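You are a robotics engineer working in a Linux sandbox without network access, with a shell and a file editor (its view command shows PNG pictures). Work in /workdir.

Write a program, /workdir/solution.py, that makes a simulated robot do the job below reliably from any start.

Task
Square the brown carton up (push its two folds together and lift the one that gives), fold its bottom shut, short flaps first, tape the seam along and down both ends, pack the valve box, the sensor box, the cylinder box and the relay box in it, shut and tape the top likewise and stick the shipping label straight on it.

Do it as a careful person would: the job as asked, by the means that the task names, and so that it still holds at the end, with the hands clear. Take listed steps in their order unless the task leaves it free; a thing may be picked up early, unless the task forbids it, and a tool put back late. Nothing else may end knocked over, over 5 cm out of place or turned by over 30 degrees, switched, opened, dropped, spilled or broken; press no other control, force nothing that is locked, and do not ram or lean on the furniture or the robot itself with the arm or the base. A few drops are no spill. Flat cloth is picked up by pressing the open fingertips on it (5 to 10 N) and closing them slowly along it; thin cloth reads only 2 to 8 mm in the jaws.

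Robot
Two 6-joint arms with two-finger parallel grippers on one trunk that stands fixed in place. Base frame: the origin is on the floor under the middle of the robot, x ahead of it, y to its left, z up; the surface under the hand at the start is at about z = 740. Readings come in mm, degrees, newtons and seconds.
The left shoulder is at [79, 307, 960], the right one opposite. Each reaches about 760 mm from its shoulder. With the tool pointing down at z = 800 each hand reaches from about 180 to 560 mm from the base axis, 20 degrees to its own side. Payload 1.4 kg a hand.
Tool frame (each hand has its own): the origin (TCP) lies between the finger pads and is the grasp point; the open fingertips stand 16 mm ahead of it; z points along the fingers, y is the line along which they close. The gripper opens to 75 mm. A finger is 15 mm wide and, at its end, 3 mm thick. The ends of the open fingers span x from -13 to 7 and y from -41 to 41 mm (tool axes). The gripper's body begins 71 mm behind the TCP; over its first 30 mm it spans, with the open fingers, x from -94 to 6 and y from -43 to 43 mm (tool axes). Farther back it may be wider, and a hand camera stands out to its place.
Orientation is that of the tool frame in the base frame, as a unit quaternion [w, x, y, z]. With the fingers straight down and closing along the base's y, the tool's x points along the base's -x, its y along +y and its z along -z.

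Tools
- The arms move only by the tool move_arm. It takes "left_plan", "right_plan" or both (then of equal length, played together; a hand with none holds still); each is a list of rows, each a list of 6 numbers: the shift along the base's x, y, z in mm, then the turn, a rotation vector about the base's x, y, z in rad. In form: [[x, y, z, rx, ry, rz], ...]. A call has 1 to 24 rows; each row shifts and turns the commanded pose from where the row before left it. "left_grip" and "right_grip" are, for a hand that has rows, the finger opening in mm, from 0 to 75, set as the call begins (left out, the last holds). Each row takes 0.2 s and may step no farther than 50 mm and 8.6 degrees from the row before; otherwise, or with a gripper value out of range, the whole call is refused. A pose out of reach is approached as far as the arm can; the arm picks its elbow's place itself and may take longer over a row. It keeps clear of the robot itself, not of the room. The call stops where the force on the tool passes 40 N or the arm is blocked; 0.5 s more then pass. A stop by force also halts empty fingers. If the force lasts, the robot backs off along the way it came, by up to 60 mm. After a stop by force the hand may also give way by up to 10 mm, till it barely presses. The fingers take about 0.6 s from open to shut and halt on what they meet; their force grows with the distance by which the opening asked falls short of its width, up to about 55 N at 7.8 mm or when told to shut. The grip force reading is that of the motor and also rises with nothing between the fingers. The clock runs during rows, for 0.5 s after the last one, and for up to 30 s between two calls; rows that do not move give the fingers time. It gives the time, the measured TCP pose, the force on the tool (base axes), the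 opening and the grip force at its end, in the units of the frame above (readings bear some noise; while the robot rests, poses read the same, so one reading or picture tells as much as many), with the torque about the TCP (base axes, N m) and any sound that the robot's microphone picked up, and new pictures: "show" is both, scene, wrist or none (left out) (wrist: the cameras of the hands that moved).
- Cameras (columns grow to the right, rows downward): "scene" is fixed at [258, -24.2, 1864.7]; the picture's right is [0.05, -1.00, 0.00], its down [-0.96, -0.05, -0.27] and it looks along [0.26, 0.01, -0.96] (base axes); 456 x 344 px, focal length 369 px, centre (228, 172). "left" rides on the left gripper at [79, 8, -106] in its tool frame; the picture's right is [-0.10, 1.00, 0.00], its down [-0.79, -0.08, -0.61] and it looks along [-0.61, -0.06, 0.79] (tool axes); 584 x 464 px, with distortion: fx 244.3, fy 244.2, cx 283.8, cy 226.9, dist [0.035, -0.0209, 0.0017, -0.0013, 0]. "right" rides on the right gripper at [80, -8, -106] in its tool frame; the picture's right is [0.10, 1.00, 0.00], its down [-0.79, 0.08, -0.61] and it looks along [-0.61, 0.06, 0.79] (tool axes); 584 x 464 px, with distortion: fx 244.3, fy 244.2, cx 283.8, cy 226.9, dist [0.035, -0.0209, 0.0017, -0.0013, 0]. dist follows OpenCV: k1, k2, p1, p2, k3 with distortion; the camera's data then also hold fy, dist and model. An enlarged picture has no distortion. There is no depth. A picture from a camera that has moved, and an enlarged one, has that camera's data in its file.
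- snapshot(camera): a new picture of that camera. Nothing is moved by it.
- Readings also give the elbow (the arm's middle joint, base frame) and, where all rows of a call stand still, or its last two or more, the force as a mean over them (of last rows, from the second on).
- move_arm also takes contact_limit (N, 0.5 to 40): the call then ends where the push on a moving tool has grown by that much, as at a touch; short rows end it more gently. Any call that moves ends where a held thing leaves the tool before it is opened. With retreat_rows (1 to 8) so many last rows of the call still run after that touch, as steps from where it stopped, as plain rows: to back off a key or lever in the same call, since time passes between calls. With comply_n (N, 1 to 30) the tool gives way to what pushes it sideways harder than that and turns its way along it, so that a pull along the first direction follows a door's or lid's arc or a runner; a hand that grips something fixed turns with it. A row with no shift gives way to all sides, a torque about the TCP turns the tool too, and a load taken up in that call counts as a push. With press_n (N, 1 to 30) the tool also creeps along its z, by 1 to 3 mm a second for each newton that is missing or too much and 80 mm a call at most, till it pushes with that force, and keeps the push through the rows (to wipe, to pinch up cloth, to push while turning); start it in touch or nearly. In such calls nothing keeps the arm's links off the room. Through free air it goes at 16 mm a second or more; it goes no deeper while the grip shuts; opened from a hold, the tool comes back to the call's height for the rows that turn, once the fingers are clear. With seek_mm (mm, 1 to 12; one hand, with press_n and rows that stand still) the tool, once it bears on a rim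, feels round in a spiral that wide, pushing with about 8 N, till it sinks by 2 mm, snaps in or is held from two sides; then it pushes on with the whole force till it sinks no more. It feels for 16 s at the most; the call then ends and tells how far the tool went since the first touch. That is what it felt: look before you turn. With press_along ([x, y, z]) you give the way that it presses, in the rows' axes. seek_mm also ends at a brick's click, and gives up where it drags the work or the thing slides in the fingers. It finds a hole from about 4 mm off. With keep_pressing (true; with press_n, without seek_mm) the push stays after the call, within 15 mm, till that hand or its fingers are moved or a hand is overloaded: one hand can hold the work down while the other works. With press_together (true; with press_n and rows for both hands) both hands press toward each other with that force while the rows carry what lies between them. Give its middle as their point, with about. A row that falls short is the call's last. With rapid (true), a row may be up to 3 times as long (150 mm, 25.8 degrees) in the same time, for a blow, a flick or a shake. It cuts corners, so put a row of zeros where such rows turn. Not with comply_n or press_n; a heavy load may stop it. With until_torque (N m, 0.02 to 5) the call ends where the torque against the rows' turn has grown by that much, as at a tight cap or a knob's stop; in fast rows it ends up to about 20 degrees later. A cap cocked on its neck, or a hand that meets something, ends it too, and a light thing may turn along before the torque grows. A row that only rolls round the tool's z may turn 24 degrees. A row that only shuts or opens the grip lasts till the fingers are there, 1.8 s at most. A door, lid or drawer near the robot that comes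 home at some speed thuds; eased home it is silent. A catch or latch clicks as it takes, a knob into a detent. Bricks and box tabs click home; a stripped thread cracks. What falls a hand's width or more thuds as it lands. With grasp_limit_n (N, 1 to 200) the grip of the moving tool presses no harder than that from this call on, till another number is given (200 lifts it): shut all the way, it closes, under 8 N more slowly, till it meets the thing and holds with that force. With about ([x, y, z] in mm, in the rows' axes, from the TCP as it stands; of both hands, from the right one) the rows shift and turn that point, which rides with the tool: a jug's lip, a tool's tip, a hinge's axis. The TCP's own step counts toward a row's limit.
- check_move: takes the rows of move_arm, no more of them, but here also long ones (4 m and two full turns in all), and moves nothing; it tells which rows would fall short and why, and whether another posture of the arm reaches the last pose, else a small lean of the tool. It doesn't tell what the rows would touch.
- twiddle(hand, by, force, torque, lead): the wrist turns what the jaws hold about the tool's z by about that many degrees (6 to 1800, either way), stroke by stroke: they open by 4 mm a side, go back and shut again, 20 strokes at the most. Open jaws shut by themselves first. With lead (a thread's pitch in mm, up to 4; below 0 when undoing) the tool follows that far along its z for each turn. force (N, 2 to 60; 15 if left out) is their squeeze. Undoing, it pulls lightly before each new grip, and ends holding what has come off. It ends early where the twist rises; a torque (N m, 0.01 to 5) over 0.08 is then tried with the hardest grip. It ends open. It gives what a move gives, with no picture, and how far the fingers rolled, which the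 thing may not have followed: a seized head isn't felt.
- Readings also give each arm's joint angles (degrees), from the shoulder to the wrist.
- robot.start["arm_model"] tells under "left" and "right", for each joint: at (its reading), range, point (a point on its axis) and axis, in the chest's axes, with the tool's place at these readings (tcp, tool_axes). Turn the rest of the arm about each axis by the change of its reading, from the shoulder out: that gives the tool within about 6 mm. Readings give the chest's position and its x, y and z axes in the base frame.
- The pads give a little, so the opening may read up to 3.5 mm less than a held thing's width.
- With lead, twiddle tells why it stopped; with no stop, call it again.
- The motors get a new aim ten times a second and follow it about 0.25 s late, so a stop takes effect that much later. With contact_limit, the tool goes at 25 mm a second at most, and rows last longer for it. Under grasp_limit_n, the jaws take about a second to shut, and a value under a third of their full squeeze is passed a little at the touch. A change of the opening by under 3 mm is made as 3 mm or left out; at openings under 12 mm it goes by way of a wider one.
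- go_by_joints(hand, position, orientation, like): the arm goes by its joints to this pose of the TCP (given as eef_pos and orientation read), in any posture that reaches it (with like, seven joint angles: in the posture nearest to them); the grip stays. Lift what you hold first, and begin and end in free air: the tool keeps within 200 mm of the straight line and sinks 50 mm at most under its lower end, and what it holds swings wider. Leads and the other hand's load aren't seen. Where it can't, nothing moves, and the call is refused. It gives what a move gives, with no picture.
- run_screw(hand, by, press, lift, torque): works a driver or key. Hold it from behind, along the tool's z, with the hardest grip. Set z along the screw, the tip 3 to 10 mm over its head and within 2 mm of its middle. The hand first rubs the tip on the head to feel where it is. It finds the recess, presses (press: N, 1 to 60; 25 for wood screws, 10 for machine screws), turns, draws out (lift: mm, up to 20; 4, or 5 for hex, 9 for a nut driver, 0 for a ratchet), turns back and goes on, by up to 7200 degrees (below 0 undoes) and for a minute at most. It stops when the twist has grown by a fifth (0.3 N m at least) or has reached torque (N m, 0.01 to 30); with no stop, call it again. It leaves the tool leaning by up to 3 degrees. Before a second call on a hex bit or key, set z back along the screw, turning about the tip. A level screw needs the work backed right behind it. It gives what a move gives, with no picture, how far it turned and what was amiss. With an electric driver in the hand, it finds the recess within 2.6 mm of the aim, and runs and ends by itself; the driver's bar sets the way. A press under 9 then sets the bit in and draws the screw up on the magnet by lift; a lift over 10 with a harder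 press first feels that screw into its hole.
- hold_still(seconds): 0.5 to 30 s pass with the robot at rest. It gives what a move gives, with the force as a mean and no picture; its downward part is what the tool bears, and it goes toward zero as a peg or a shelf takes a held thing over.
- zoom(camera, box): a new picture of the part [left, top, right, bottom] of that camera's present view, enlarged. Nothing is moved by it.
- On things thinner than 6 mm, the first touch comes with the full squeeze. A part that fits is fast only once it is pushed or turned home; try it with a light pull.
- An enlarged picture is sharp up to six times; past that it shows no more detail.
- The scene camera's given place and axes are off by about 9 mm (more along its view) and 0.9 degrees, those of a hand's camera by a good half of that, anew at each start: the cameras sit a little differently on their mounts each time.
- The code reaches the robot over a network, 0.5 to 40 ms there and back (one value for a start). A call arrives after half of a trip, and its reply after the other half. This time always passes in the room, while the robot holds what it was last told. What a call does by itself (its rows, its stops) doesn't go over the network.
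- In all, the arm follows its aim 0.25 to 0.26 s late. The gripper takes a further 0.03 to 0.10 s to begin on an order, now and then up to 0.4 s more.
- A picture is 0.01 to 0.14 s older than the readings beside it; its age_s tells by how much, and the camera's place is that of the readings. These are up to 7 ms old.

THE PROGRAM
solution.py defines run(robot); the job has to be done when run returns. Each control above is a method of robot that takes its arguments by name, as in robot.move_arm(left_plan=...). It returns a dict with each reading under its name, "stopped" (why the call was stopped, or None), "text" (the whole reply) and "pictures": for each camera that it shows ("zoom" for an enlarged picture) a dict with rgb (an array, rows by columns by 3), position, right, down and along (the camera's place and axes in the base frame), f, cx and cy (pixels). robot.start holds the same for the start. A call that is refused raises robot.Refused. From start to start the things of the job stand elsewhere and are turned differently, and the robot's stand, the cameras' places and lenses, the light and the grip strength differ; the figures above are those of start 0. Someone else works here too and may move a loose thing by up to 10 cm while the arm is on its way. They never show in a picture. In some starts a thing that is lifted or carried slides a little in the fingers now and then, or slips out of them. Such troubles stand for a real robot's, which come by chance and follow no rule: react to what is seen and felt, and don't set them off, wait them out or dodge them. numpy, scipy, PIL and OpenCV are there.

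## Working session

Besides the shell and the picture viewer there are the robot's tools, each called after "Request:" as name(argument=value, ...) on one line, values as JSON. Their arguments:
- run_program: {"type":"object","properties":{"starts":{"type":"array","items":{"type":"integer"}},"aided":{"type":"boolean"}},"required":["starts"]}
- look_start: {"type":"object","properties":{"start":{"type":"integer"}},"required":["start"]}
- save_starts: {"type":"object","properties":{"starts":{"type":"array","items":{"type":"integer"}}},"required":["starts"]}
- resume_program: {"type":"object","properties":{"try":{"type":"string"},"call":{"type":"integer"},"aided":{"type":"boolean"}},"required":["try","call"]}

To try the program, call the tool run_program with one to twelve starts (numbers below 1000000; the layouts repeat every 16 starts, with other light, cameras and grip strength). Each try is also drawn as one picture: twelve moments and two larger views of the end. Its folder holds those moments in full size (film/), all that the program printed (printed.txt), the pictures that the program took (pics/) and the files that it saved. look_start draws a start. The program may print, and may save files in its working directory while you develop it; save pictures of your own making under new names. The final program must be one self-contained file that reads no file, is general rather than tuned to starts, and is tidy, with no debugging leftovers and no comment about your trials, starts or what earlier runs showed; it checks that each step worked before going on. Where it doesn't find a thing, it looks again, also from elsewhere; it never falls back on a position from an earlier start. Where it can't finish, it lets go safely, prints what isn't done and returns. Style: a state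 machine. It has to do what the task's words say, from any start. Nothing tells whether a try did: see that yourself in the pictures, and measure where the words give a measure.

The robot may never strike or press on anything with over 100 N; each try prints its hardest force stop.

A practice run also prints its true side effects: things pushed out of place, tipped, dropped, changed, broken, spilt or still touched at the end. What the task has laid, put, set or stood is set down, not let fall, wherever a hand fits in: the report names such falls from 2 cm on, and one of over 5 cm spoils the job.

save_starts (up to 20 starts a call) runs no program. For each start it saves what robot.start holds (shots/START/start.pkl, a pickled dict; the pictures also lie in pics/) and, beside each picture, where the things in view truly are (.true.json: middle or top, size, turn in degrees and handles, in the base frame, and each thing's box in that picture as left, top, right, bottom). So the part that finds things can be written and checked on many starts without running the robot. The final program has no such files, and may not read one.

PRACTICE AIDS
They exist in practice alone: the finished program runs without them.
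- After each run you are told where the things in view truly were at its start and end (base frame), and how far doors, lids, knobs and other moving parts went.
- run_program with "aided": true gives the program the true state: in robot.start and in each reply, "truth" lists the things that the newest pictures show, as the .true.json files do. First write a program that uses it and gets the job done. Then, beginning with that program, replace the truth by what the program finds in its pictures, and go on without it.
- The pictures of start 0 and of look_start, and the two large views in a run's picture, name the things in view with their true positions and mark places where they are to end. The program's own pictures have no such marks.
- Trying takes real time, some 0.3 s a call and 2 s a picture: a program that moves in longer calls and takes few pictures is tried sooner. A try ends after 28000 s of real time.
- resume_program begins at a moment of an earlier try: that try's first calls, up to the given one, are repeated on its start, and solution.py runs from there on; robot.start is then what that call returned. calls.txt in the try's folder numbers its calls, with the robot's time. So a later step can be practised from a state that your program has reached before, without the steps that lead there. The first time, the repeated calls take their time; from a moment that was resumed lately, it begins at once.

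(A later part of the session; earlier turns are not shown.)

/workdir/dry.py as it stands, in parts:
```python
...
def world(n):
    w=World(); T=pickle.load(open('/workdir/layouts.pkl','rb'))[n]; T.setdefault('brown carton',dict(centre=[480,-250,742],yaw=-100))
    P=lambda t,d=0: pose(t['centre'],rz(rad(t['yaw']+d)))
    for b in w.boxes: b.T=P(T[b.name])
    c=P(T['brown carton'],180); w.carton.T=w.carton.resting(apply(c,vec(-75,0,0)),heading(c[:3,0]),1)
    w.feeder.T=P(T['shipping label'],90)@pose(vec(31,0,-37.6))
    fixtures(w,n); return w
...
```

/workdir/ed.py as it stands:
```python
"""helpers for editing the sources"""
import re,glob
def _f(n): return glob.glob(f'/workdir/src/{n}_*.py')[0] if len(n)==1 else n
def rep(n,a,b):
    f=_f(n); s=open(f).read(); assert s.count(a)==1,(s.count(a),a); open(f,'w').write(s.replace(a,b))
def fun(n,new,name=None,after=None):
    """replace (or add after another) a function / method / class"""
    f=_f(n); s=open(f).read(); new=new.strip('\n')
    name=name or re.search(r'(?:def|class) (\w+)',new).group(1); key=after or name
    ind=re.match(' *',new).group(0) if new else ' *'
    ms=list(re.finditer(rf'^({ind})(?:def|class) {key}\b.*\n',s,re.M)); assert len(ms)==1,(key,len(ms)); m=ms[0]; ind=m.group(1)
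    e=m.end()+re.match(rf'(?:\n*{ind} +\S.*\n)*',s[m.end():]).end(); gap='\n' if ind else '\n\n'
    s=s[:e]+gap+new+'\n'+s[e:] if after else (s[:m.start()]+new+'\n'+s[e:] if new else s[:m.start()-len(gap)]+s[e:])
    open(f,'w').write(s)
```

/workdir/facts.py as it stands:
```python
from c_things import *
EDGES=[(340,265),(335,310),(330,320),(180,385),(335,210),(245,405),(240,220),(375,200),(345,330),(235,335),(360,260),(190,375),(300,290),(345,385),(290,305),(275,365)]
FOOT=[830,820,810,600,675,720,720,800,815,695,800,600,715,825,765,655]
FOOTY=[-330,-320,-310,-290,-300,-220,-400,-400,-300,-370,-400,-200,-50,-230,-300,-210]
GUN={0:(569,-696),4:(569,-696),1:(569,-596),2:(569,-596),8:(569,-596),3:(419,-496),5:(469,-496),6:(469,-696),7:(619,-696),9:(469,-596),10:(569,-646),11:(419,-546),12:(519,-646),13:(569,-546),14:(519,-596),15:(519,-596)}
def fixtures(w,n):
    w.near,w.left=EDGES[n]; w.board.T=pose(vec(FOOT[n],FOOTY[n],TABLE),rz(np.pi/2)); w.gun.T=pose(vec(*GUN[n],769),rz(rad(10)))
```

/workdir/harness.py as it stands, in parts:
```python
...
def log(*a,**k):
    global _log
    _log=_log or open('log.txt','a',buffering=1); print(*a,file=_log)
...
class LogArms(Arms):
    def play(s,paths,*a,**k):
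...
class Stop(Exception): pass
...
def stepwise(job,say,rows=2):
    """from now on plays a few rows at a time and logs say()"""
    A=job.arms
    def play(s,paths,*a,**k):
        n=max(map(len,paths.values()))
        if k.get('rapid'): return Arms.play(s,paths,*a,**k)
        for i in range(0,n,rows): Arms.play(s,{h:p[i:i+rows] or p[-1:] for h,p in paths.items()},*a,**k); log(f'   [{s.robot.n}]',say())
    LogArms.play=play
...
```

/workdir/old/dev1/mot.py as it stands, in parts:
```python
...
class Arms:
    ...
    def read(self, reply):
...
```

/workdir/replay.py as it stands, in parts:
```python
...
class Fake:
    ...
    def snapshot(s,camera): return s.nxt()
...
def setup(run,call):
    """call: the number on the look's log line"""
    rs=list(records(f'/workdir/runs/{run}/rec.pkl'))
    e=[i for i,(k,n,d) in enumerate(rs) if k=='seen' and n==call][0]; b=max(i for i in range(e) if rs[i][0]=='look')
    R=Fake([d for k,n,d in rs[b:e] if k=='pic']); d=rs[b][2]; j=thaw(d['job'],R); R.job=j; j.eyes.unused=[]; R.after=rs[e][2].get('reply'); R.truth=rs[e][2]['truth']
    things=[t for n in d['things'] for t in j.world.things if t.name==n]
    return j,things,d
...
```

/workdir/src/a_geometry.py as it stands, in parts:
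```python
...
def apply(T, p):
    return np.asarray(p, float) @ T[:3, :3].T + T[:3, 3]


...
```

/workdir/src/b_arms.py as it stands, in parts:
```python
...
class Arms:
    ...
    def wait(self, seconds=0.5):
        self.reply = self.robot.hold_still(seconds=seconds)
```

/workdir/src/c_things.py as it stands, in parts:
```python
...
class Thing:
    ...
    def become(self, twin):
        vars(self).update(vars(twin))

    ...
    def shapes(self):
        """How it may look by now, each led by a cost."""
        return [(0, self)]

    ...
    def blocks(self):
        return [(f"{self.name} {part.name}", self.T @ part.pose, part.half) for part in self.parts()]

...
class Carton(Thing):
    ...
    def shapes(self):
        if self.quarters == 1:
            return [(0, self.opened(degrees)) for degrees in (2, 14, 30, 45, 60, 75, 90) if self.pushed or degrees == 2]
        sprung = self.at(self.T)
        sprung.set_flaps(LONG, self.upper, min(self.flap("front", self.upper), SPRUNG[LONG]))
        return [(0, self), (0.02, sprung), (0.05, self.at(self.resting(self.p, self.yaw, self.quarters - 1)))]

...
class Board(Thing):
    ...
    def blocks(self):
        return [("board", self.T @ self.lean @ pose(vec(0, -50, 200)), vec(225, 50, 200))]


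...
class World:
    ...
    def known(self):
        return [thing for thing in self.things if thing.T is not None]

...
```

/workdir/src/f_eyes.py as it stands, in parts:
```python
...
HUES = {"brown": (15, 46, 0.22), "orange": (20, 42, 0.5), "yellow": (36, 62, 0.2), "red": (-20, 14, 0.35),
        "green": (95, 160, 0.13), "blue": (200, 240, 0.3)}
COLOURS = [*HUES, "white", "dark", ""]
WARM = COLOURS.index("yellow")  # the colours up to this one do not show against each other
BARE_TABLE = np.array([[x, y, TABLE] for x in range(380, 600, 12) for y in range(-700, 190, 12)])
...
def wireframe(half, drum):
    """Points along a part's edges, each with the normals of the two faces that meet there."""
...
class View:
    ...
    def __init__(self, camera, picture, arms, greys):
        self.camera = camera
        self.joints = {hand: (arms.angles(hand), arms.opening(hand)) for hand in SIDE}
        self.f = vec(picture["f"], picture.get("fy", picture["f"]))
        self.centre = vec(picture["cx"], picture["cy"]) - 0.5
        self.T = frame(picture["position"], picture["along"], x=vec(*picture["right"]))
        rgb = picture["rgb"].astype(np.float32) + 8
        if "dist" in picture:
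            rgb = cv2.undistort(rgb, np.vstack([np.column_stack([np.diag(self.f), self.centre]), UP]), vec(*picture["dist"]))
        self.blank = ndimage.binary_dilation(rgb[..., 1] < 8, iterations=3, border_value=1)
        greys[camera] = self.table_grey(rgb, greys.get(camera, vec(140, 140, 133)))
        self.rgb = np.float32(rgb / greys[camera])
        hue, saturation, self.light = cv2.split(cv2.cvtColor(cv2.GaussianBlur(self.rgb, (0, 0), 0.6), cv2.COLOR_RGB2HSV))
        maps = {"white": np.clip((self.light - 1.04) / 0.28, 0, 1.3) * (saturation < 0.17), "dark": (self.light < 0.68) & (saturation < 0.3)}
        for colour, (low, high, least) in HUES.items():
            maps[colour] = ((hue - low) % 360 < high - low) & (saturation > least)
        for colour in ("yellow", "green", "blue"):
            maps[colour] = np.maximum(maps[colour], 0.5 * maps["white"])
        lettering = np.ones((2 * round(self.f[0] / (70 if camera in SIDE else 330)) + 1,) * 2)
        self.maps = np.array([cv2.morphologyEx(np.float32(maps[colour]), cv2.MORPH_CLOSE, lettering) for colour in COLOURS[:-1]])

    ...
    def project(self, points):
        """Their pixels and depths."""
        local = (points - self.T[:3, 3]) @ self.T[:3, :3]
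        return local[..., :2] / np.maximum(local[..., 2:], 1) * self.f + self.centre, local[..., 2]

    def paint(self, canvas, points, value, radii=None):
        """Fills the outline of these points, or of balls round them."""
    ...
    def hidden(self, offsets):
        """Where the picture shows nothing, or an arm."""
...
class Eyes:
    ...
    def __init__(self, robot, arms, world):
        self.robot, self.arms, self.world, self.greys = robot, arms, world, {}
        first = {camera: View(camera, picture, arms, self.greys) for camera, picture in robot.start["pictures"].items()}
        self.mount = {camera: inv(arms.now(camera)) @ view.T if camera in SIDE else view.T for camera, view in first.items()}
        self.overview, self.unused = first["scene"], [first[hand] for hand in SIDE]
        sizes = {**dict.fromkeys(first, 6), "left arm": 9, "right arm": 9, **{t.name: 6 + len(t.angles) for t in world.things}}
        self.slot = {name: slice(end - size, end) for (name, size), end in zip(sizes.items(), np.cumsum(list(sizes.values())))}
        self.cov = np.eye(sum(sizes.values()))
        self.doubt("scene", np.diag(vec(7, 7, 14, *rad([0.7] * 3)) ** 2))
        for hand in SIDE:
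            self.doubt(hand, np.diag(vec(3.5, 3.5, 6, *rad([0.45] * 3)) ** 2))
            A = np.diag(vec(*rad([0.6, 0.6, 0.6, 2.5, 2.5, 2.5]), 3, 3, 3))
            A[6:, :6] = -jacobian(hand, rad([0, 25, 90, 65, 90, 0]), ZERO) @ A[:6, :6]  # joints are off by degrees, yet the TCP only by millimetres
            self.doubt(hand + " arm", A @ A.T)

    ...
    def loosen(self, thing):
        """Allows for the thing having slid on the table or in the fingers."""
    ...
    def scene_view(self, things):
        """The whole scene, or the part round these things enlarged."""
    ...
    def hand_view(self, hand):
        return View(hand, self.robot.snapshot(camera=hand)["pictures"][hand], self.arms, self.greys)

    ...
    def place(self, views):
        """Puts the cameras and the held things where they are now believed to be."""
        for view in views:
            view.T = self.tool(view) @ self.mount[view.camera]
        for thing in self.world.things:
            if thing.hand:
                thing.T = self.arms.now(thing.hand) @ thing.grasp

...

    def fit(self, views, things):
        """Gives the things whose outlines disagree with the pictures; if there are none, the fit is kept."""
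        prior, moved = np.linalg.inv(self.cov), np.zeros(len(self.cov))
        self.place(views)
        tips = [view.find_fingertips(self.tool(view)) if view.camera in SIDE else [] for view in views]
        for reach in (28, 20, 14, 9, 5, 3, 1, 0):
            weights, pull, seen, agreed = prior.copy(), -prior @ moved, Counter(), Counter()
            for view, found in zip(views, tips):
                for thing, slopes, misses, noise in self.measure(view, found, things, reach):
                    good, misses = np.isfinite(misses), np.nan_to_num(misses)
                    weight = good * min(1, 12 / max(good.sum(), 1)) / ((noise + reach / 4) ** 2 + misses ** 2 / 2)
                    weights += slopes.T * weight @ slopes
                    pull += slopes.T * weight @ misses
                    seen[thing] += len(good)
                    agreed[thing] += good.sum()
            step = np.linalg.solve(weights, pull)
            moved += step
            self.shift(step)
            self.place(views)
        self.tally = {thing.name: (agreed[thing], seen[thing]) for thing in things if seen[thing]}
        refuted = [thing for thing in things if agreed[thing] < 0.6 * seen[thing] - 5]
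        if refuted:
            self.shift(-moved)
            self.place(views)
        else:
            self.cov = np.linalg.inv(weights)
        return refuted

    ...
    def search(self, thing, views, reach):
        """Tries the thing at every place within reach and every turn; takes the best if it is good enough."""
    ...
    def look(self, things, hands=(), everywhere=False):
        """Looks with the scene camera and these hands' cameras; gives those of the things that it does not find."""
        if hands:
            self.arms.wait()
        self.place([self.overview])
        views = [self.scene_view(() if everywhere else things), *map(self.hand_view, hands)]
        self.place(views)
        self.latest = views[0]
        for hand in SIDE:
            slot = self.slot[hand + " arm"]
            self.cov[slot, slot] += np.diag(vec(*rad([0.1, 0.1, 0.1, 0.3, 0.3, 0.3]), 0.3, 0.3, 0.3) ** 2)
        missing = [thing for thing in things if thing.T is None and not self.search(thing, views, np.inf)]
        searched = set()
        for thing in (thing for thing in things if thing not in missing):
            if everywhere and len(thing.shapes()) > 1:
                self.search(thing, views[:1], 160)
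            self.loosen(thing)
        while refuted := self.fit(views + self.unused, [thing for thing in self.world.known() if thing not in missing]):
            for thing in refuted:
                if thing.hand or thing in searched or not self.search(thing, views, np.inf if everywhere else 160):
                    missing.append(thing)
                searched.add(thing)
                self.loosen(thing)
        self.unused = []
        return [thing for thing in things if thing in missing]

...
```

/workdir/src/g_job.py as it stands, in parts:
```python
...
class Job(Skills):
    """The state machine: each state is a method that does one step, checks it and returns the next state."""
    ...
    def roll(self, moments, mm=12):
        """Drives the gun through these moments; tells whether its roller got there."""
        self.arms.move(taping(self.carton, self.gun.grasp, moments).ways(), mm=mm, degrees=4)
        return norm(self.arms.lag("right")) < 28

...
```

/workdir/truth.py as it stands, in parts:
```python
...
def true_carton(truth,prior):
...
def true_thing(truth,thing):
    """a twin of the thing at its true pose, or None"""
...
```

```bash
cd /workdir; grep '== ' runs/079_start1/log.txt | tail -12; cat > solution.py <<'E'
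import sys; sys.path.insert(0,'/workdir')
from harness import *
def first(job):
    A=job.arms; w=job.world; roll=job.roll
    def tell():
        R=A.robot; R.snapshot(camera='scene'); c=true_carton(R.truth,w.carton) or true_carton(R.ever,w.carton)
        g=w.gun.at(A.now('right')@w.gun.grasp); L=inv(c.lid()); t=true_thing(R.truth,g)
        G=L@t.T
        return f'goal{apply(inv(w.carton.lid())@A.aim("right")@w.gun.grasp,ROLLER).round()} true{apply(G,ROLLER).round()} slope{deg(np.arctan2(-G[2,0],-G[0,0])):.0f}'
    old=LogArms.play
    def roll2(m,mm=12):
        if m[0] in (UP_AND_OVER[1],DOWN_THE_END[0],CUT[0]): stepwise(job,tell,2)
        out=roll(m,mm); LogArms.play=old; A.heard+='rip'; return out
    Job.roll=lambda s,*a: roll2(*a)
def run(robot): play(robot,resume=('079_start1',487),until='check_tape',mishaps=1,first=first)
E
```

```text
== [414] crease t571 wall460 pics102
== [424] crease t586 wall471 pics104
== [435] crease t598 wall482 pics109
== [445] fold_long_flaps t613 wall493 pics111
== [480] fetch_gun t650 wall526 pics118
== [488] tape t659 wall533 pics120
== [521] check_tape t718 wall605 pics129
== [529] return_gun t737 wall620 pics130
== [530] peel_label t737 wall621 pics131
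== [537] stick_label t747 wall629 pics133
== [551] check_label t770 wall653 pics138
== [554] end t773 wall656 pics140
```

```bash
cd /workdir; sed -i 's/487/488/' solution.py
```

```text
(no output)
```

Request:
resume_program(try="079_start1", call=488, aided=true)

```text
start 1: the program ran to its end; ended at 699 s after 39 calls; force stops 0; side effects: none; picture: runs/082_start1/film.png
truly, at the start (base frame, mm): brown carton middle [520.0, -205.0, 742.0], turned -90.0 degrees; valve box middle [457.0, 202.0, 758.0], turned -145.0 degrees; brown carton inside top [475.0, -205.0, 818.0], turned -90.0 degrees; sensor box middle [409.0, 15.0, 754.0], turned -85.0 degrees; cylinder box middle [610.0, 170.0, 756.0], turned 90.0 degrees; relay box middle [574.0, -47.0, 757.0], turned 66.0 degrees; shipping label middle [665.0, 10.0, 815.0], turned -90.0 degrees; brown carton front bottom flap middle [431.0, -205.0, 742.0], turned to 0.0 degrees (shut 90.0, open 0.0); brown carton back bottom flap middle [431.0, -355.0, 751.0], turned to 0.0 degrees (shut 90.0, open 0.0); brown carton left bottom flap middle [435.0, -170.0, 748.0], turned to 0.0 degrees (shut 90.0, open 0.0); brown carton back wall middle [520.0, -355.0, 751.0], turned to 178.0 degrees (shut 90.0, open 0.0); brown carton left wall middle [520.0, -170.0, 748.0], turned to 2.0 degrees (shut 90.0, open 0.0); brown carton front top flap middle [609.0, -205.0, 742.0], turned to 0.0 degrees (shut 90.0, open 0.0); brown carton left top flap middle [605.0, -170.0, 748.0], turned to 0.0 degrees (shut 90.0, open 0.0); brown carton back top flap middle [609.0, -355.0, 751.0], turned to 0.0 degrees (shut 90.0, open 0.0)
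truly, at the end (base frame, mm): brown carton middle [501.0, -107.0, 792.0], turned -53.0 degrees; brown carton inside top [439.0, -153.0, 748.0], turned -53.0 degrees; sensor box middle [479.0, -124.0, 761.0], turned 126.0 degrees; cylinder box middle [446.0, -153.0, 763.0], turned -53.0 degrees; relay box middle [474.0, -125.0, 792.0], turned -54.0 degrees; shipping label middle [665.0, 10.0, 815.0], turned -90.0 degrees; brown carton right wall middle [509.0, -245.0, 792.0], turned to 87.4 degrees (shut 90.0, open 0.0); brown carton left wall middle [374.0, -67.0, 792.0], turned to 87.4 degrees (shut 90.0, open 0.0); brown carton right top flap middle [485.0, -216.0, 833.0], turned to 98.8 degrees (shut 90.0, open 0.0); brown carton left top flap middle [398.0, -96.0, 833.0], turned to 99.9 degrees (shut 90.0, open 0.0); brown carton right bottom flap middle [485.0, -215.0, 745.0], turned to 89.7 degrees (shut 90.0, open 0.0); brown carton left bottom flap middle [398.0, -96.0, 745.0], turned to 89.7 degrees (shut 90.0, open 0.0); brown carton front top flap middle [477.0, -125.0, 867.0], turned to 50.7 degrees (shut 90.0, open 0.0); brown carton back top flap middle [405.0, -187.0, 868.0], turned to 49.8 degrees (shut 90.0, open 0.0); brown carton front bottom flap middle [470.0, -130.0, 742.0], turned to 90.0 degrees (shut 90.0, open 0.0); brown carton back bottom flap middle [413.0, -182.0, 742.0], turned to 90.0 degrees (shut 90.0, open 0.0)
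truly, parts that move: brown carton front bottom flap turns from 90 (shut) to 0 (open) degrees: 0 at the start, -2.5 to 90.5 on the way, 90 at the end; brown carton back bottom flap turns from 90 (shut) to 0 (open) degrees: 0 at the start, -10.8 to 90.5 on the way, 90 at the end; brown carton left bottom flap turns from 90 (shut) to 0 (open) degrees: 0 at the start, 0 to 172 on the way, 89.7 at the end; brown carton back wall turns from 90 (shut) to 0 (open) degrees: 178 at the start, 47.1 to 178 on the way, 92.6 at the end; brown carton left wall turns from 90 (shut) to 0 (open) degrees: 2 at the start, 2 to 132.9 on the way, 87.4 at the end; brown carton front top flap turns from 90 (shut) to 0 (open) degrees: 0 at the start, -1.5 to 90.6 on the way, 50.7 at the end; brown carton left top flap turns from 90 (shut) to 0 (open) degrees: 0 at the start, 0 to 172 on the way, 99.9 at the end; brown carton back top flap turns from 90 (shut) to 0 (open) degrees: 0 at the start, -1.1 to 90.6 on the way, 49.8 at the end
tape: the flaps do not shut
```

```bash
cd /workdir; ./lg 082_start1 | cut -c1-250 | head -40; ./lg 079_start1 488 497 | cut -c1-250
```

```text
== [488] tape t659 wall0 pics0
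 [489] approach t662 L lag[0 0 0] F[1 -1 -1] g0.0 | (453,-144,792) y122 roll0 sq87 lb90 rb89 fb90 bb90 lt100 rt92 ft48 bt47
 [490] approach t663 L lag[-1 2 -1] F[0 0 -1] g60.2 
 [493] look l cpu0.4 carton (450,-151,793) y122 roll0 sq88 lb86 rb89 fb91 bb86 lt89 rt92 ft47 bt46 err [-3.1 -6.3 0.3] [-0.5 -0.2 -0.5] 422/424;
 [494] tape t666 L lag[7 -9 14] F[0 0 -5] g60.2 | (453,-144,792) y122 roll0 sq87 lb90 rb89 fb90 bb86 lt100 rt99 ft67 bt65
 [495] tape t668 L lag[10 -12 9] F[2 -2 -17] g36.7 | (453,-144,792) y122 roll0 sq87 lb90 rb89 fb90 bb90 lt100 rt92 ft91 bt91
!! tape: the flaps do not shut
 [496] back_off t669 L lag[-5 3 -7] F[0 0 -1] g29.7 R lag[-3 -3 -2] F[-1 0 2] g21.8 roller goal[-501 8 -29] true[-500 6 -38] | (453,-144,792) y122 roll0 sq87 lb90 rb89 fb90 bb90 lt100 rt92 ft90 bt90
 [497] back_off t670 L lag[-1 1 1] F[0 0 0] g29.7 | (453,-144,792) y122 roll0 sq87 lb90 rb89 fb90 bb86 lt100 rt99 ft51 bt50
 [498] back_off t672 R lag[-1 -6 1] F[-2 0 2] g21.8 roller goal[-500 16 60] true[-493 11 50] 
 search carton 0.58 (468,-142,818) y122 roll-90 sq88 lb86 rb89 fb91 bb86 lt89 rt92 ft47 bt46
 [502] look lr cpu1.2 carton (463,-144,818) y121 roll-90 sq88 lb86 rb89 fb91 bb86 lt89 rt92 ft53 bt51 err [10.1 0.7 25.9] [47.1 -76.7 -0.8] 299/437;
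 [503] park t676 L lag[0 1 -1] F[0 0 -1] g29.7 | (453,-144,793) y122 roll0 sq87 lb86 rb90 fb91 bb86 lt89 rt99 ft53 bt51
 [506] look r cpu0.3 tape gun (545,-587,905) y22 err [-14.3 -9.1 7] [-0.1 0.2 -1.8] 185/207;
 [507] set_down t679 R lag[0 -5 -2] F[-1 0 2] g21.8 roller goal[-499 25 -56] true[-497 7 -35] | (453,-144,793) y122 roll0 sq87 lb86 rb90 fb91 bb86 lt89 rt99 ft53 bt53
 [508] set_down t681 R lag[-2 -2 -7] F[-1 0 -5] g21.8 roller goal[-499 25 -103] true[-497 4 -75] 
 [509] let_go t682 R lag[-2 -4 -3] F[-1 0 2] g41.7 
 [510] set_down t683 R lag[-2 -5 -1] F[-1 -1 2] g41.7 
 [511] park t686 R lag[-2 -6 -2] F[-1 -1 -6] g41.7 | ?
 [512] look cpu0.2 tape gun (553,-592,769) y23 err ? 187/191; cylinder box (806,-458,756) y88 err [347.5 -317.1 -7] [0 0 -34.2] 34/46;
 [513] park t686 L lag[0 0 0] F[0 0 -1] g29.7 R lag[1 1 1] F[0 0 2] g41.7 
 search carton 0.71 (468,-142,818) y121 roll-90 sq88 lb86 rb89 fb91 bb86 lt89 rt91 ft48 bt48
 [514] look cpu0.8 carton (466,-144,818) y122 roll-90 sq87 lb86 rb89 fb91 bb86 lt89 rt91 ft53 bt55 err ? 304/310;
 [515] approach t690 L lag[-1 -3 2] F[-2 1 2] g29.7 R lag[0 2 -2] F[1 1 0] g0.0 | (453,-144,792) y122 roll0 sq87 lb86 rb90 fb90 bb86 lt100 rt99 ft51 bt50
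 [516] approach t692 L lag[-2 -3 1] F[-3 2 2] g49.6 
 [520] look lr cpu0.4 carton (463,-140,818) y120 roll-91 sq89 lb86 rb89 fb91 bb86 lt89 rt91 ft53 bt53 err [9.8 4.6 25.6] [47.5 -77.4 -1.8] 262/394;
 [521] approach t694 L lag[0 -2 2] F[-1 0 0] g49.6 R lag[3 1 6] F[1 1 0] g0.0 | (453,-144,792) y122 roll0 sq87 lb90 rb90 fb91 bb90 lt100 rt99 ft51 bt50
 [522] carry t695 L lag[-3 1 -4] F[1 -4 2] g49.6 R lag[3 0 2] F[-3 6 0] g0.0 | (449,-144,792) y120 roll0 sq87 lb90 rb90 fb90 bb90 lt100 rt99 ft51 bt50
 [523] carry t698 L lag[-3 -4 2] F[-1 0 1] g49.6 R lag[0 2 -2] F[1 0 0] g0.0 | (441,-156,792) y127 roll0 sq87 lb90 rb90 fb90 bb90 lt100 rt99 ft51 bt50
 [527] look lr cpu0.5 carton (450,-149,818) y126 roll-91 sq90 lb86 rb89 fb91 bb86 lt89 rt91 ft53 bt54 err [8.6 6.6 25.8] [54 -72.8 -1.5] 274/380;
== [527] tape t699 wall43 pics15
== [527] end t699 wall43 pics15
 [488] take t659 R lag[-2 -5 1] F[-2 0 2] g21.8 roller goal[-504 12 -31] true[-500 9 -39] | (453,-144,792) y122 roll0 sq87 lb86 rb89 fb91 bb86 lt89 rt99 ft47 bt46
== [488] tape t659 wall533 pics120
 [489] approach t662 L lag[0 0 1] F[0 0 -1] g0.0 | (453,-144,792) y122 roll0 sq87 lb86 rb89 fb90 bb86 lt100 rt99 ft48 bt47
 [490] approach t663 L lag[0 1 0] F[0 0 -1] g60.2 
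 refuted cylinder box 7/24
 search cylinder box 0.32 None
 [493] look l cpu0.5 carton (450,-150,792) y122 roll0 sq88 lb86 rb89 fb91 bb86 lt89 rt92 ft47 bt46 err [-3.3 -6.1 0.2] [-0.5 -0.1 -0.6] 424/428;
 [494] tape t666 L lag[7 -9 14] F[1 -1 -5] g60.2 | (453,-144,792) y122 roll0 sq87 lb86 rb90 fb90 bb86 lt100 rt99 ft68 bt66
 [495] tape t668 L lag[9 -12 9] F[1 -2 -17] g30.2 | (453,-144,792) y122 roll0 sq87 lb86 rb90 fb90 bb86 lt100 rt99 ft91 bt91
 [497] tape t678 R lag[-2 -4 -1] F[-3 -2 2] g21.8 roller goal[-151 0 -58] true[-145 -9 -53] 
```

```bash
cd /workdir; grep -n '^!!' runs/079_start2/log.txt; W=230 ./ctx 079_start2 9 1 2;  echo; W=230 ./ctx 079_start2 16 22 3
```

```text
126:!! fold_long_flaps: a flap did not fold
252:!! pack: the arm was stopped (stopped in row 5 (right hand): the held thing left the tool; the commanded pose is now the measured one)
276:!! pack: the arm was stopped (stopped in row 3 (left hand): the held thing left the tool; the commanded pose is now the measured one)
398:!! pack: the relay box does not go down
== [269] pack t363 wall319 pics71
 [271] approach t370 L lag[-1 1 1] F[0 1 -3] g64.6 R lag[-7 -4 1] F[0 1 -2] g0.0 
 [272] approach t372 R lag[-6 -4 1] F[0 0 -2] g74.9 
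 [275] look r cpu0.3 valve box (377,14,758) y1 err [-5.7 6.7 0.3] [0 0 -0.2] 50/52;
 [276] take t375 R lag[2 4 0] F[0 0 2] g74.9 | (446,-233,792) y110 roll0 sq87 lb99 rb80 fb90 bb90
 [277] grip t377 R lag[3 3 3] F[0 0 3] g44.8 
 [278] take t378 R lag[2 3 4] F[0 0 3] g44.8 
 [279] !move_arm: stopped in row 5 (right hand): the held thing left the tool; the commanded pose is now the measured one
 [279] approach t380 R lag[0 0 0] F[0 0 -1] g23.4 
!! pack: the arm was stopped (stopped in row 5 (right hand): the held thing left the tool; the commanded pose is now the measured one)
 [280] back_off t380 L lag[0 0 0] F[0 0 -1] g64.6 R lag[0 0 -2] F[0 0 -1] g1.6 

 [287] park t388 L lag[3 1 1] F[0 0 2] g64.6 R lag[3 4 1] F[1 0 0] g31.7 | (446,-232,792) y111 roll0 sq90 lb90 rb80 fb89 bb87 lt3
 refuted valve box 25/52
 search valve box -0.01 None
 [288] look cpu0.3 tape gun (549,-586,769) y23 err ? 184/189; valve box (385,41,758) y-4 MISSING err [-6.9 9.2 0] [0 0 0.4] 0/0; sensor box (419,211,754) y145 err [-3.7 13.6 0] [0.1 0 -2.3] 37/44; cylinder box (506,191,756) y120 e
 [289] park t390 L lag[-1 0 2] F[0 0 -1] g64.6 R lag[-1 -3 1] F[0 0 1] g31.7 | (446,-233,793) y110 roll0 sq88 lb90 rb80 fb89 bb87 lt3
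 search carton 0.74 (444,-226,792) y110 roll0 sq87 lb90 rb80 fb89 bb87 lt3
 refuted valve box 26/52
 search valve box -0.01 None
 [290] look cpu0.8 carton (439,-227,792) y109 roll0 sq87 lb90 rb80 fb89 bb87 lt3 bt3 err [-7.2 6.2 -0.2] [-0.7 -0.1 -1.1] 282/291;
 [291] approach t393 L lag[-1 0 1] F[0 0 1] g64.6 | (446,-233,792) y110 roll0 sq87 lb99 rb80 fb90 bb90
 [292] approach t394 L lag[-3 2 1] F[0 0 1] g74.9 
 [295] look l cpu0.2 valve box (387,41,758) y-5 err [-5.3 9 0] [0.1 0.1 -0.8] 72/75;
 [296] take t397 L lag[-4 0 1] F[0 0 0] g74.9 
 [297] grip t399 L lag[-3 -2 5] F[0 0 1] g44.8 
 [298] !move_arm: stopped in row 3 (left hand): the held thing left the tool; the commanded pose is now the measured one
 [298] take t400 L lag[0 0 0] F[0 0 -1] g20.8 
!! pack: the arm was stopped (stopped in row 3 (left hand): the held thing left the tool; the commanded pose is now the measured one)
 [299] back_off t402 L lag[1 0 -1] F[0 0 0] g0.0 R lag[0 -4 4] F[0 0 2] g31.7 
 [300] let_go t402 L lag[0 0 0] F[0 0 0] g30.1 
 [301] back_off t404 L lag[1 0 2] F[0 0 1] g30.1 
 search carton 0.73 (444,-226,792) y109 roll0 sq87 lb90 rb80 fb89 bb87 lt4 ft2
 refuted valve box 39/96
 search valve box 0.79 (390,44,758) y-5
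 [305] look lr cpu1.3 carton (438,-225,792) y110 roll0 sq88 lb90 rb80 fb89 bb87 lt3 bt3 err [-8 8.1 0] [0.1 0 -0.6] 612/644;
 [306] park t408 L lag[-3 1 -2] F[0 1 -4] g30.1 R lag[1 -3 3] F[0 0 3] g31.7 | (446,-233,793) y110 roll0 sq88 lb90 rb80 fb89 bb87 lt3
 [307] look cpu0.1 tape gun (549,-586,769) y23 err ? 184/189; valve box (391,46,758) y-2 err [-6.2 12.9 0] [0.1 0 1.2] 35/52; sensor box (419,210,754) y146 err [-3.6 12.8 0] [0.1 0 -1] 44/44; cylinder box (506,191,756) y120 err [-
 [308] park t409 L lag[2 0 -1] F[0 0 1] g30.1 R lag[0 0 1] F[0 0 -1] g31.7 | (446,-233,793) y110 roll0 sq88 lb90 rb80 fb89 bb87 lt4
 search carton 0.66 (444,-226,792) y109 roll0 sq88 lb90 rb80 fb89 bb87 lt4
 [309] look cpu0.6 carton (439,-226,792) y109 roll0 sq87 lb90 rb80 fb89 bb87 lt4 err [-7 6.7 -0.2] [-0.6 0 -1.2] 288/297;
 [310] approach t413 L lag[3 -1 1] F[0 1 2] g30.1 | (446,-233,792) y110 roll0 sq87 lb99 rb80 fb90 bb90
 [311] approach t414 L lag[2 0 1] F[0 1 2] g74.9 
 [314] look l cpu0.2 valve box (391,42,758) y-3 err [-5.8 9 0] [0.1 0.1 -0.4] 71/74;
 [315] take t416 L lag[3 0 0] F[0 1 1] g74.9 
 [316] grip t419 L lag[4 0 3] F[0 1 3] g44.8 
 [317] take t420 L lag[5 -1 3] F[0 1 2] g44.8 
 [318] set_down t423 L lag[5 0 2] F[0 1 2] g44.8 
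 [319] set_down t424 L lag[6 -1 -4] F[0 0 -1] g44.8 
 [320] let_go t425 L lag[9 -3 4] F[0 0 3] g64.6 
 [321] set_down t426 L lag[4 -1 2] F[0 0 2] g64.6 
```

```bash
cd /workdir; W=260 ./ctx 079_start2 14 6 4; cat pv.py; cat recview.py | head -30
```

```text
 [415] set_down t569 L lag[4 0 -3] F[0 0 -3] g39.4 
 [416] let_go t570 L lag[4 1 -2] F[0 1 0] g59.5 
 [417] set_down t571 L lag[3 1 2] F[0 1 1] g59.5 
== [417] pack t571 wall470 pics109
 [419] approach t578 L lag[5 -2 0] F[0 -1 5] g59.5 R lag[-1 -3 0] F[1 0 -2] g43.8 
 [420] approach t579 R lag[0 -1 3] F[1 0 0] g71.7 
 [423] look r cpu0.2 relay box (379,10,757) y1 err [-8 8.6 0.1] [0 0 1.1] 38/38;
 [424] take t581 R lag[-3 0 0] F[0 1 -1] g71.7 
 [425] grip t584 R lag[-2 1 4] F[0 0 0] g39.7 
 [426] take t585 R lag[-3 0 -2] F[0 1 -2] g39.4 
 [427] approach t591 R lag[0 1 0] F[0 1 -2] g39.4 
 [430] look r cpu0.2 carton (436,-229,793) y110 roll0 sq87 lb90 rb80 fb89 bb87 lt5 bt-2 err [-8.2 7.3 0.8] [0.1 0.2 -0.4] 129/135; relay box (435,-224,949) y-71 err [-14.7 15 23.1] [0 0 4.3] 17/24;
 [431] pack t594 R lag[1 0 1] F[0 0 -1] g39.4 | (444,-236,792) y110 roll0 sq87 lb90 rb91 fb90 bb90
 [432] pack t595 R lag[2 2 -25] F[5 3 -12] g39.4 | (444,-236,792) y110 roll0 sq87 lb90 rb90 fb90 bb90 lt5
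!! pack: the relay box does not go down
 [433] back_off t596 L lag[5 -1 1] F[0 -1 6] g59.5 R lag[0 0 -2] F[1 0 -2] g39.4 | (444,-236,792) y110 roll0 sq87 lb90 rb90 fb90 bb90 lt5
 [434] back_off t598 R lag[-2 1 1] F[0 0 -2] g39.4 | (444,-236,792) y110 roll0 sq87 lb90 rb90 fb90 bb87
 search carton 0.33 None
 [438] look lr cpu0.7 carton (433,-231,793) y109 roll0 sq87 lb90 rb80 fb89 bb87 lt5 bt-2 err [-11.5 5.8 0.6] [0.3 0.2 -0.8] 164/181;
 [439] park t600 L lag[7 -1 1] F[1 -1 5] g59.5 
 [442] look r cpu0.2 relay box (473,-220,901) y-70 err [-14.7 11.4 10.2] [0 0 9.7] 28/32;
"""pv.py cols scale run:call[,call..] ...: montage of chosen recorded pictures"""
import sys; from recview import *
ims=[]
for a in sys.argv[3:]:
    r,cs=a.split(':'); cs=[int(c) for c in cs.split(',')]
    for k,n,d in records(r):
        if k=='pic' and n in cs:
            im=cv2.imdecode(np.frombuffer(d['pic']['rgb'],np.uint8),1)[...,::-1].copy(); cv2.putText(im,f'{r} {n}',(5,25),0,.8,(0,255,255),2); ims.append(im)
sheet(ims,int(sys.argv[1]),float(sys.argv[2]))
"""recview.py try first last [cols scale]: montage of the recorded pictures"""
import sys,glob,pickle,cv2,numpy as np
def records(f):
    with open(glob.glob(f'/workdir/runs/{f}*/rec.pkl')[0],'rb') as h:
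        while True:
            try: yield pickle.load(h)
            except Exception: return
def sheet(ims,cols,s=1.,name='/workdir/v/a.png'):
    W,H=int(584*s),int(450*s); ims=[cv2.resize(i,(W,H),interpolation=cv2.INTER_AREA) for i in ims]; ims+=[ims[0]*0]*(-len(ims)%cols)
    cv2.imwrite(name,np.vstack([np.hstack(ims[i:i+cols]) for i in range(0,len(ims),cols)]))
if __name__=='__main__':
    a=sys.argv; ims=[]
    for k,n,d in records(a[1]):
        if k=='pic' and int(a[2])<=n<=int(a[3]):
            im=cv2.imdecode(np.frombuffer(d['pic']['rgb'],np.uint8),1)[...,::-1].copy(); cv2.putText(im,f'{n} {d["args"].get("camera","")}',(5,25),0,.9,(0,255,255),2); ims.append(im)
    sheet(ims,int(a[4]) if len(a)>4 else 4,float(a[5]) if len(a)>5 else .7)
```

```bash
cd /workdir; python pv.py 2 1 079_start2:288,430,442,429
```

```text
(no output)
```

View /workdir/v/a.png

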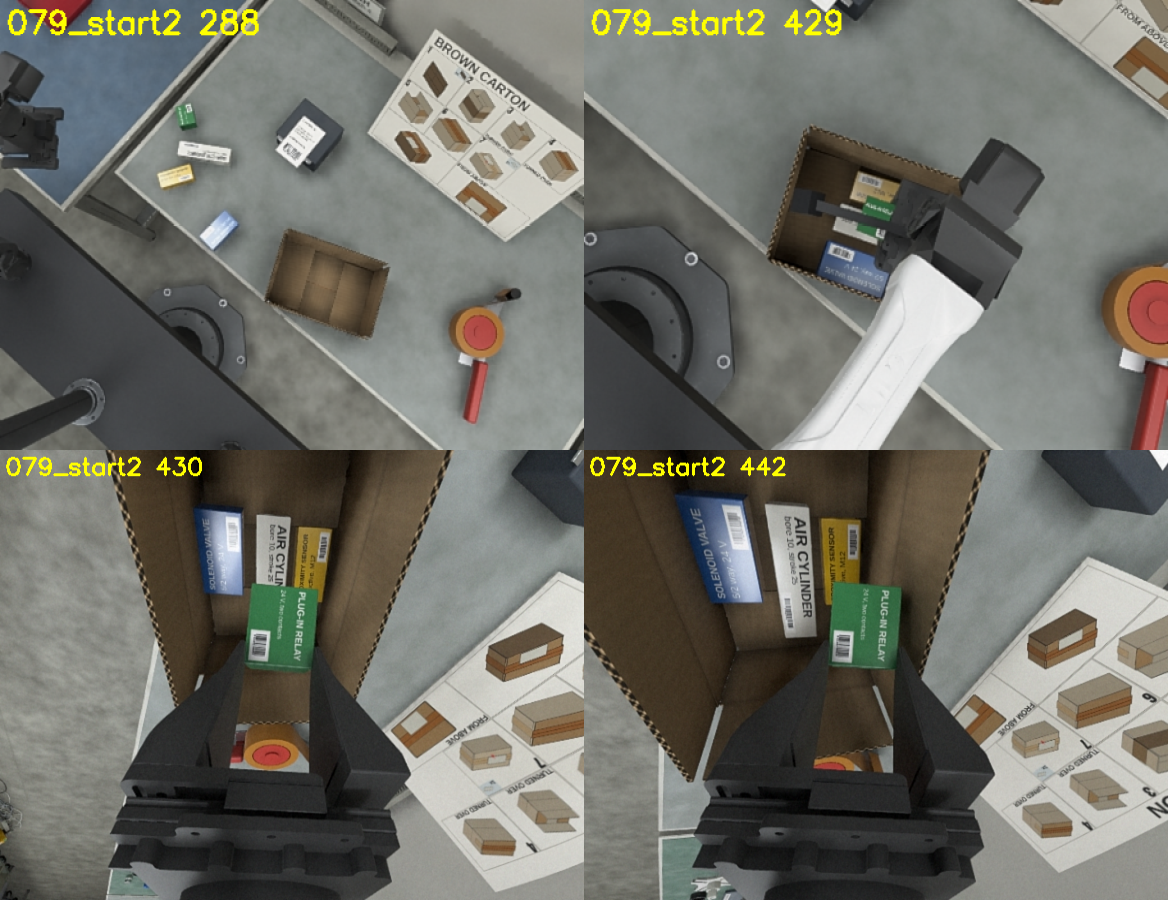

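```bash
cd /workdir; export OMP_NUM_THREADS=1; cat > /tmp/t.py <<'E'
from replay import *
j,things,d=setup('079_start2',288); v=j.eyes.scene_view(()); j.eyes.place([v])
hsv=cv2.cvtColor(cv2.GaussianBlur(v.rgb,(0,0),.6),cv2.COLOR_RGB2HSV)
for b in [j.world.boxes[0],j.world.boxes[1],j.world.boxes[2],j.world.feeder]:
    h=getattr(b,'half',vec(55,60,37))
    for y in (-.6,.6):
        p=v.project(apply(b.T,[[x*h[0],y*h[1],h[2]] for x in np.linspace(-.8,.8,6)]))[0].round().astype(int)
        print(b.name,[('%d %.2f %.2f'%tuple(hsv[q[1],q[0]])) for q in p])
E
PYTHONPATH=. python /tmp/t.py
```

```text
Traceback (most recent call last):
  File "/tmp/t.py", line 1, in <module>
    from replay import *
  File "/workdir/replay.py", line 3, in <module>
    from harness import *
  File "/workdir/harness.py", line 3, in <module>
    import g_job as J
  File "/workdir/src/g_job.py", line 1, in <module>
    from f_eyes import *
  File "/workdir/src/f_eyes.py", line 1, in <module>
    from e_strokes import *
  File "/workdir/src/e_strokes.py", line 1, in <module>
    from d_room import *
  File "/workdir/src/d_room.py", line 1, in <module>
    from c_things import *
  File "/workdir/src/c_things.py", line 1, in <module>
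    from b_arms import *
  File "/workdir/src/b_arms.py", line 1, in <module>
    from a_geometry import *
  File "/workdir/src/a_geometry.py", line 8, in <module>
    import cv2
ModuleNotFoundError: No module named 'cv2'
```

```bash
cd /workdir; echo $PYTHONPATH; cat > py <<'E'
#!/bin/bash
OMP_NUM_THREADS=1 PYTHONPATH=/workdir:$PYTHONPATH exec python "$@"
E
chmod +x py; ./py /tmp/t.py
```

```text
valve box ['231 0.08 1.72', '233 0.07 1.73', '231 0.08 1.71', '228 0.10 1.75', '224 0.17 1.72', '222 0.22 1.71']
valve box ['280 0.04 1.75', '307 0.03 1.74', '272 0.04 1.76', '227 0.13 1.70', '225 0.24 1.59', '223 0.30 1.51']
sensor box ['41 0.44 1.42', '41 0.38 1.48', '41 0.34 1.61', '41 0.28 1.59', '41 0.23 1.69', '39 0.18 1.64']
sensor box ['31 0.13 1.62', '26 0.10 1.51', '39 0.22 1.77', '42 0.26 1.76', '40 0.21 1.77', '40 0.19 1.76']
cylinder box ['3 0.04 1.66', '8 0.04 1.67', '4 0.04 1.67', '343 0.04 1.73', '317 0.03 1.22', '331 0.03 1.46']
cylinder box ['2 0.03 1.15', '1 0.03 1.43', '2 0.03 1.18', '4 0.03 1.15', '344 0.03 1.22', '348 0.03 1.69']
feeder ['254 0.05 0.74', '231 0.06 0.63', '242 0.05 0.69', '248 0.05 0.74', '227 0.09 0.64', '230 0.09 0.65']
feeder ['262 0.05 0.76', '233 0.04 0.70', '263 0.04 0.81', '247 0.04 0.71', '230 0.10 0.65', '220 0.11 0.64']
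```

```bash
cd /workdir; cat > /tmp/t.py <<'E'
from replay import *
import re
for run in ('079_start1','079_start2','079_start3','079_start9'):
    L=open(f'runs/{run}/log.txt').read()
    n=[int(m) for m in re.findall(r'\[(\d+)\] look r .*carton.*sensor box',L)][0]
    j,things,d=setup(run,n); j.arms.wait(); vs=[j.eyes.scene_view(things),j.eyes.hand_view('right')]; j.eyes.place(vs)
    for v in vs:
        hsv=cv2.cvtColor(cv2.GaussianBlur(v.rgb,(0,0),.6),cv2.COLOR_RGB2HSV)
        m=np.zeros(v.light.shape,np.uint8)
        for nm,T,h in j.carton.blocks(): v.paint(m,apply(T,wireframe(tuple(h),False)[0]),1)
        b=j.world.boxes[1]; v.paint(m,apply(b.T,1.25*wireframe(tuple(b.half),False)[0]),0); v.paint(m,apply(b.T,.9*wireframe(tuple(b.half),False)[0]),2)
        m[v.hidden(j.arms.offset)|(hsv[...,1]<.2)|(hsv[...,0]>90)]=0
        print(run,v.camera,*[f'{k}: '+' '.join(np.array2string(np.percentile(hsv[m==k][:,c],[3,50,97]),precision=2) for c in range(3)) for k in (1,2) if (m==k).any()],sep='\n   ')
E
./py /tmp/t.py
```

```text
079_start1
   scene
   1: [21.21 28.14 31.68] [0.25 0.36 0.45] [0.21 0.47 0.72]
   2: [41.24 42.11 42.7 ] [0.61 0.66 0.68] [1.3  1.39 1.43]
079_start1
   right
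   1: [27.71 29.51 31.47] [0.31 0.38 0.46] [0.25 0.5  0.71]
   2: [41.97 44.93 46.2 ] [0.51 0.86 0.9 ] [0.54 1.16 1.4 ]
079_start2
   scene
   1: [26.27 28.61 30.42] [0.25 0.35 0.44] [0.22 0.51 0.75]
   2: [42.63 42.79 43.14] [0.67 0.68 0.71] [1.21 1.26 1.33]
079_start2
   right
   1: [25.14 28.41 31.23] [0.31 0.37 0.46] [0.26 0.59 0.9 ]
   2: [40.52 43.84 45.69] [0.55 0.82 0.89] [0.55 1.19 1.61]
079_start3
   scene
   1: [25.19 28.76 31.42] [0.26 0.36 0.48] [0.33 0.63 0.88]
   2: [40.08 44.56 45.8 ] [0.33 0.8  0.89] [1.02 1.24 1.39]
079_start3
   right
   1: [27.49 29.32 30.65] [0.32 0.37 0.47] [0.21 0.49 0.77]
   2: [42.76 45.15 46.2 ] [0.67 0.85 0.9 ] [0.68 1.14 1.39]
079_start9
   scene
   1: [27.23 29.36 31.36] [0.26 0.37 0.43] [0.33 0.72 0.93]
   2: [39.17 44.07 45.37] [0.58 0.77 0.86] [0.81 1.21 1.44]
079_start9
   right
   1: [25.93 30.05 34.03] [0.31 0.38 0.48] [0.24 0.55 0.86]
   2: [41.06 44.79 46.55] [0.63 0.84 0.91] [0.6  1.2  1.49]
```

```bash
cd /workdir; cp -r src src_079; cat > /tmp/e.py <<'E'
from ed import *
rep('f','"blue": (200, 240, 0.3)}','"blue": (200, 240, 0.1)}')
rep('f','WARM = COLOURS.index("yellow")','WARM = COLOURS.index("orange")')
rep('f','''        for colour in ("yellow", "green", "blue"):
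''','''        maps["blue"] &= saturation * np.maximum(self.light, 0.57) > 0.17  # glare makes it pale
        for colour in ("yellow", "green", "blue"):
''')
rep('f','''    def fit(self, views, things):
        """Gives the things whose outlines disagree with the pictures; if there are none, the fit is kept."""''',
'''    def fit(self, views, things, keep=True):
        """Gives the things whose outlines disagree with the pictures; the fit is kept only if there are none."""''')
rep('f','''        refuted = [thing for thing in things if agreed[thing] < 0.6 * seen[thing] - 5]
        if refuted:
''','''        self.agreement = {thing: agreed[thing] / (seen[thing] + 3) for thing in things}
        refuted = [thing for thing in things if agreed[thing] < 0.6 * seen[thing] - 5]
        if refuted or not keep:
''')
rep('f','''        self.overview, self.unused = first["scene"], [first[hand] for hand in SIDE]
''','''        self.overview, self.unused = first["scene"], [first[hand] for hand in SIDE]
        self.latest, self.agreement = [], {}
''')
fun('f','''
    def reconsider(self, thing, views):
        """Unless the thing agrees well with the pictures as it is, takes the guess at its shape or its hold that agrees best."""
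        def trial(cost, guess):
            thing.become(guess.at(guess.T))
            self.loosen(thing)
            self.fit(views, self.world.known(), keep=False)
            return self.agreement[thing] - cost, guess
        best = trial(0, thing.at(thing.T))
        if best[0] < 0.82:
            guesses = thing.slipped() if thing.hand else [(cost, shape.at(shape.T)) for cost, shape in thing.shapes()]
            if not thing.hand and self.search(thing, views[:1], 160):
                guesses.append((0.03, thing.at(thing.T)))
            best = max([best, *(trial(0.03 + cost, guess) for cost, guess in guesses)], key=lambda tried: tried[0])
        thing.become(best[1])
''',after='search')
rep('f','''            if everywhere and len(thing.shapes()) > 1:
                self.search(thing, views[:1], 160)
            self.loosen(thing)
''','''            self.loosen(thing)
        for thing in (thing for thing in things if thing not in missing and (thing.hand or thing.unsure)):
            self.reconsider(thing, views)
            self.loosen(thing)
''')
rep('f','self.latest = views[0]','self.latest = views')
E
./py /tmp/e.py; grep -n 'latest\|everywhere\|self.find(' src/*.py
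```

```text
src/f_eyes.py:199:        self.latest, self.agreement = [], {}
src/f_eyes.py:359:    def look(self, things, hands=(), everywhere=False):
src/f_eyes.py:364:        views = [self.scene_view(() if everywhere else things), *map(self.hand_view, hands)]
src/f_eyes.py:366:        self.latest = views
src/f_eyes.py:379:                if thing.hand or thing in searched or not self.search(thing, views, np.inf if everywhere else 160):
src/f_eyes.py:401:            pixels = self.latest.project(apply(self.world.carton.lid(), shifts[:, None] + tops))[0]
src/f_eyes.py:402:            return np.minimum(sample(self.latest.maps, pixels, COLOURS.index(box.colour)), 1).mean(1)
src/f_eyes.py:413:        return sample(self.latest.maps, self.latest.project(seam)[0], COLOURS.index("orange")).mean() > 0.7
src/g_job.py:48:        missing = self.eyes.look(things, everywhere=True)
src/g_job.py:52:                missing = self.eyes.look(missing, [hand], everywhere=True)
src/g_job.py:195:            self.eyes.look([self.carton], SIDE, everywhere=True)
src/g_job.py:202:            self.eyes.look([self.gun, *self.unpacked()], everywhere=True)
src/g_job.py:203:            self.find(self.carton)
src/g_job.py:218:        self.find(self.carton, self.world.feeder, *self.world.boxes)
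src/g_job.py:220:        self.find(self.gun)
src/g_job.py:320:        self.find(self.carton)
src/g_job.py:342:        self.find(carton)
src/g_job.py:372:        self.find(carton)
src/g_job.py:466:        self.find(self.carton)
src/g_job.py:525:        self.find(self.carton)
src/g_job.py:533:        self.find(self.gun)
src/g_job.py:586:            if self.eyes.look([box], everywhere=True) or norm(box.p - self.carton.p) < 110:
src/g_job.py:620:        self.find(self.carton)
```

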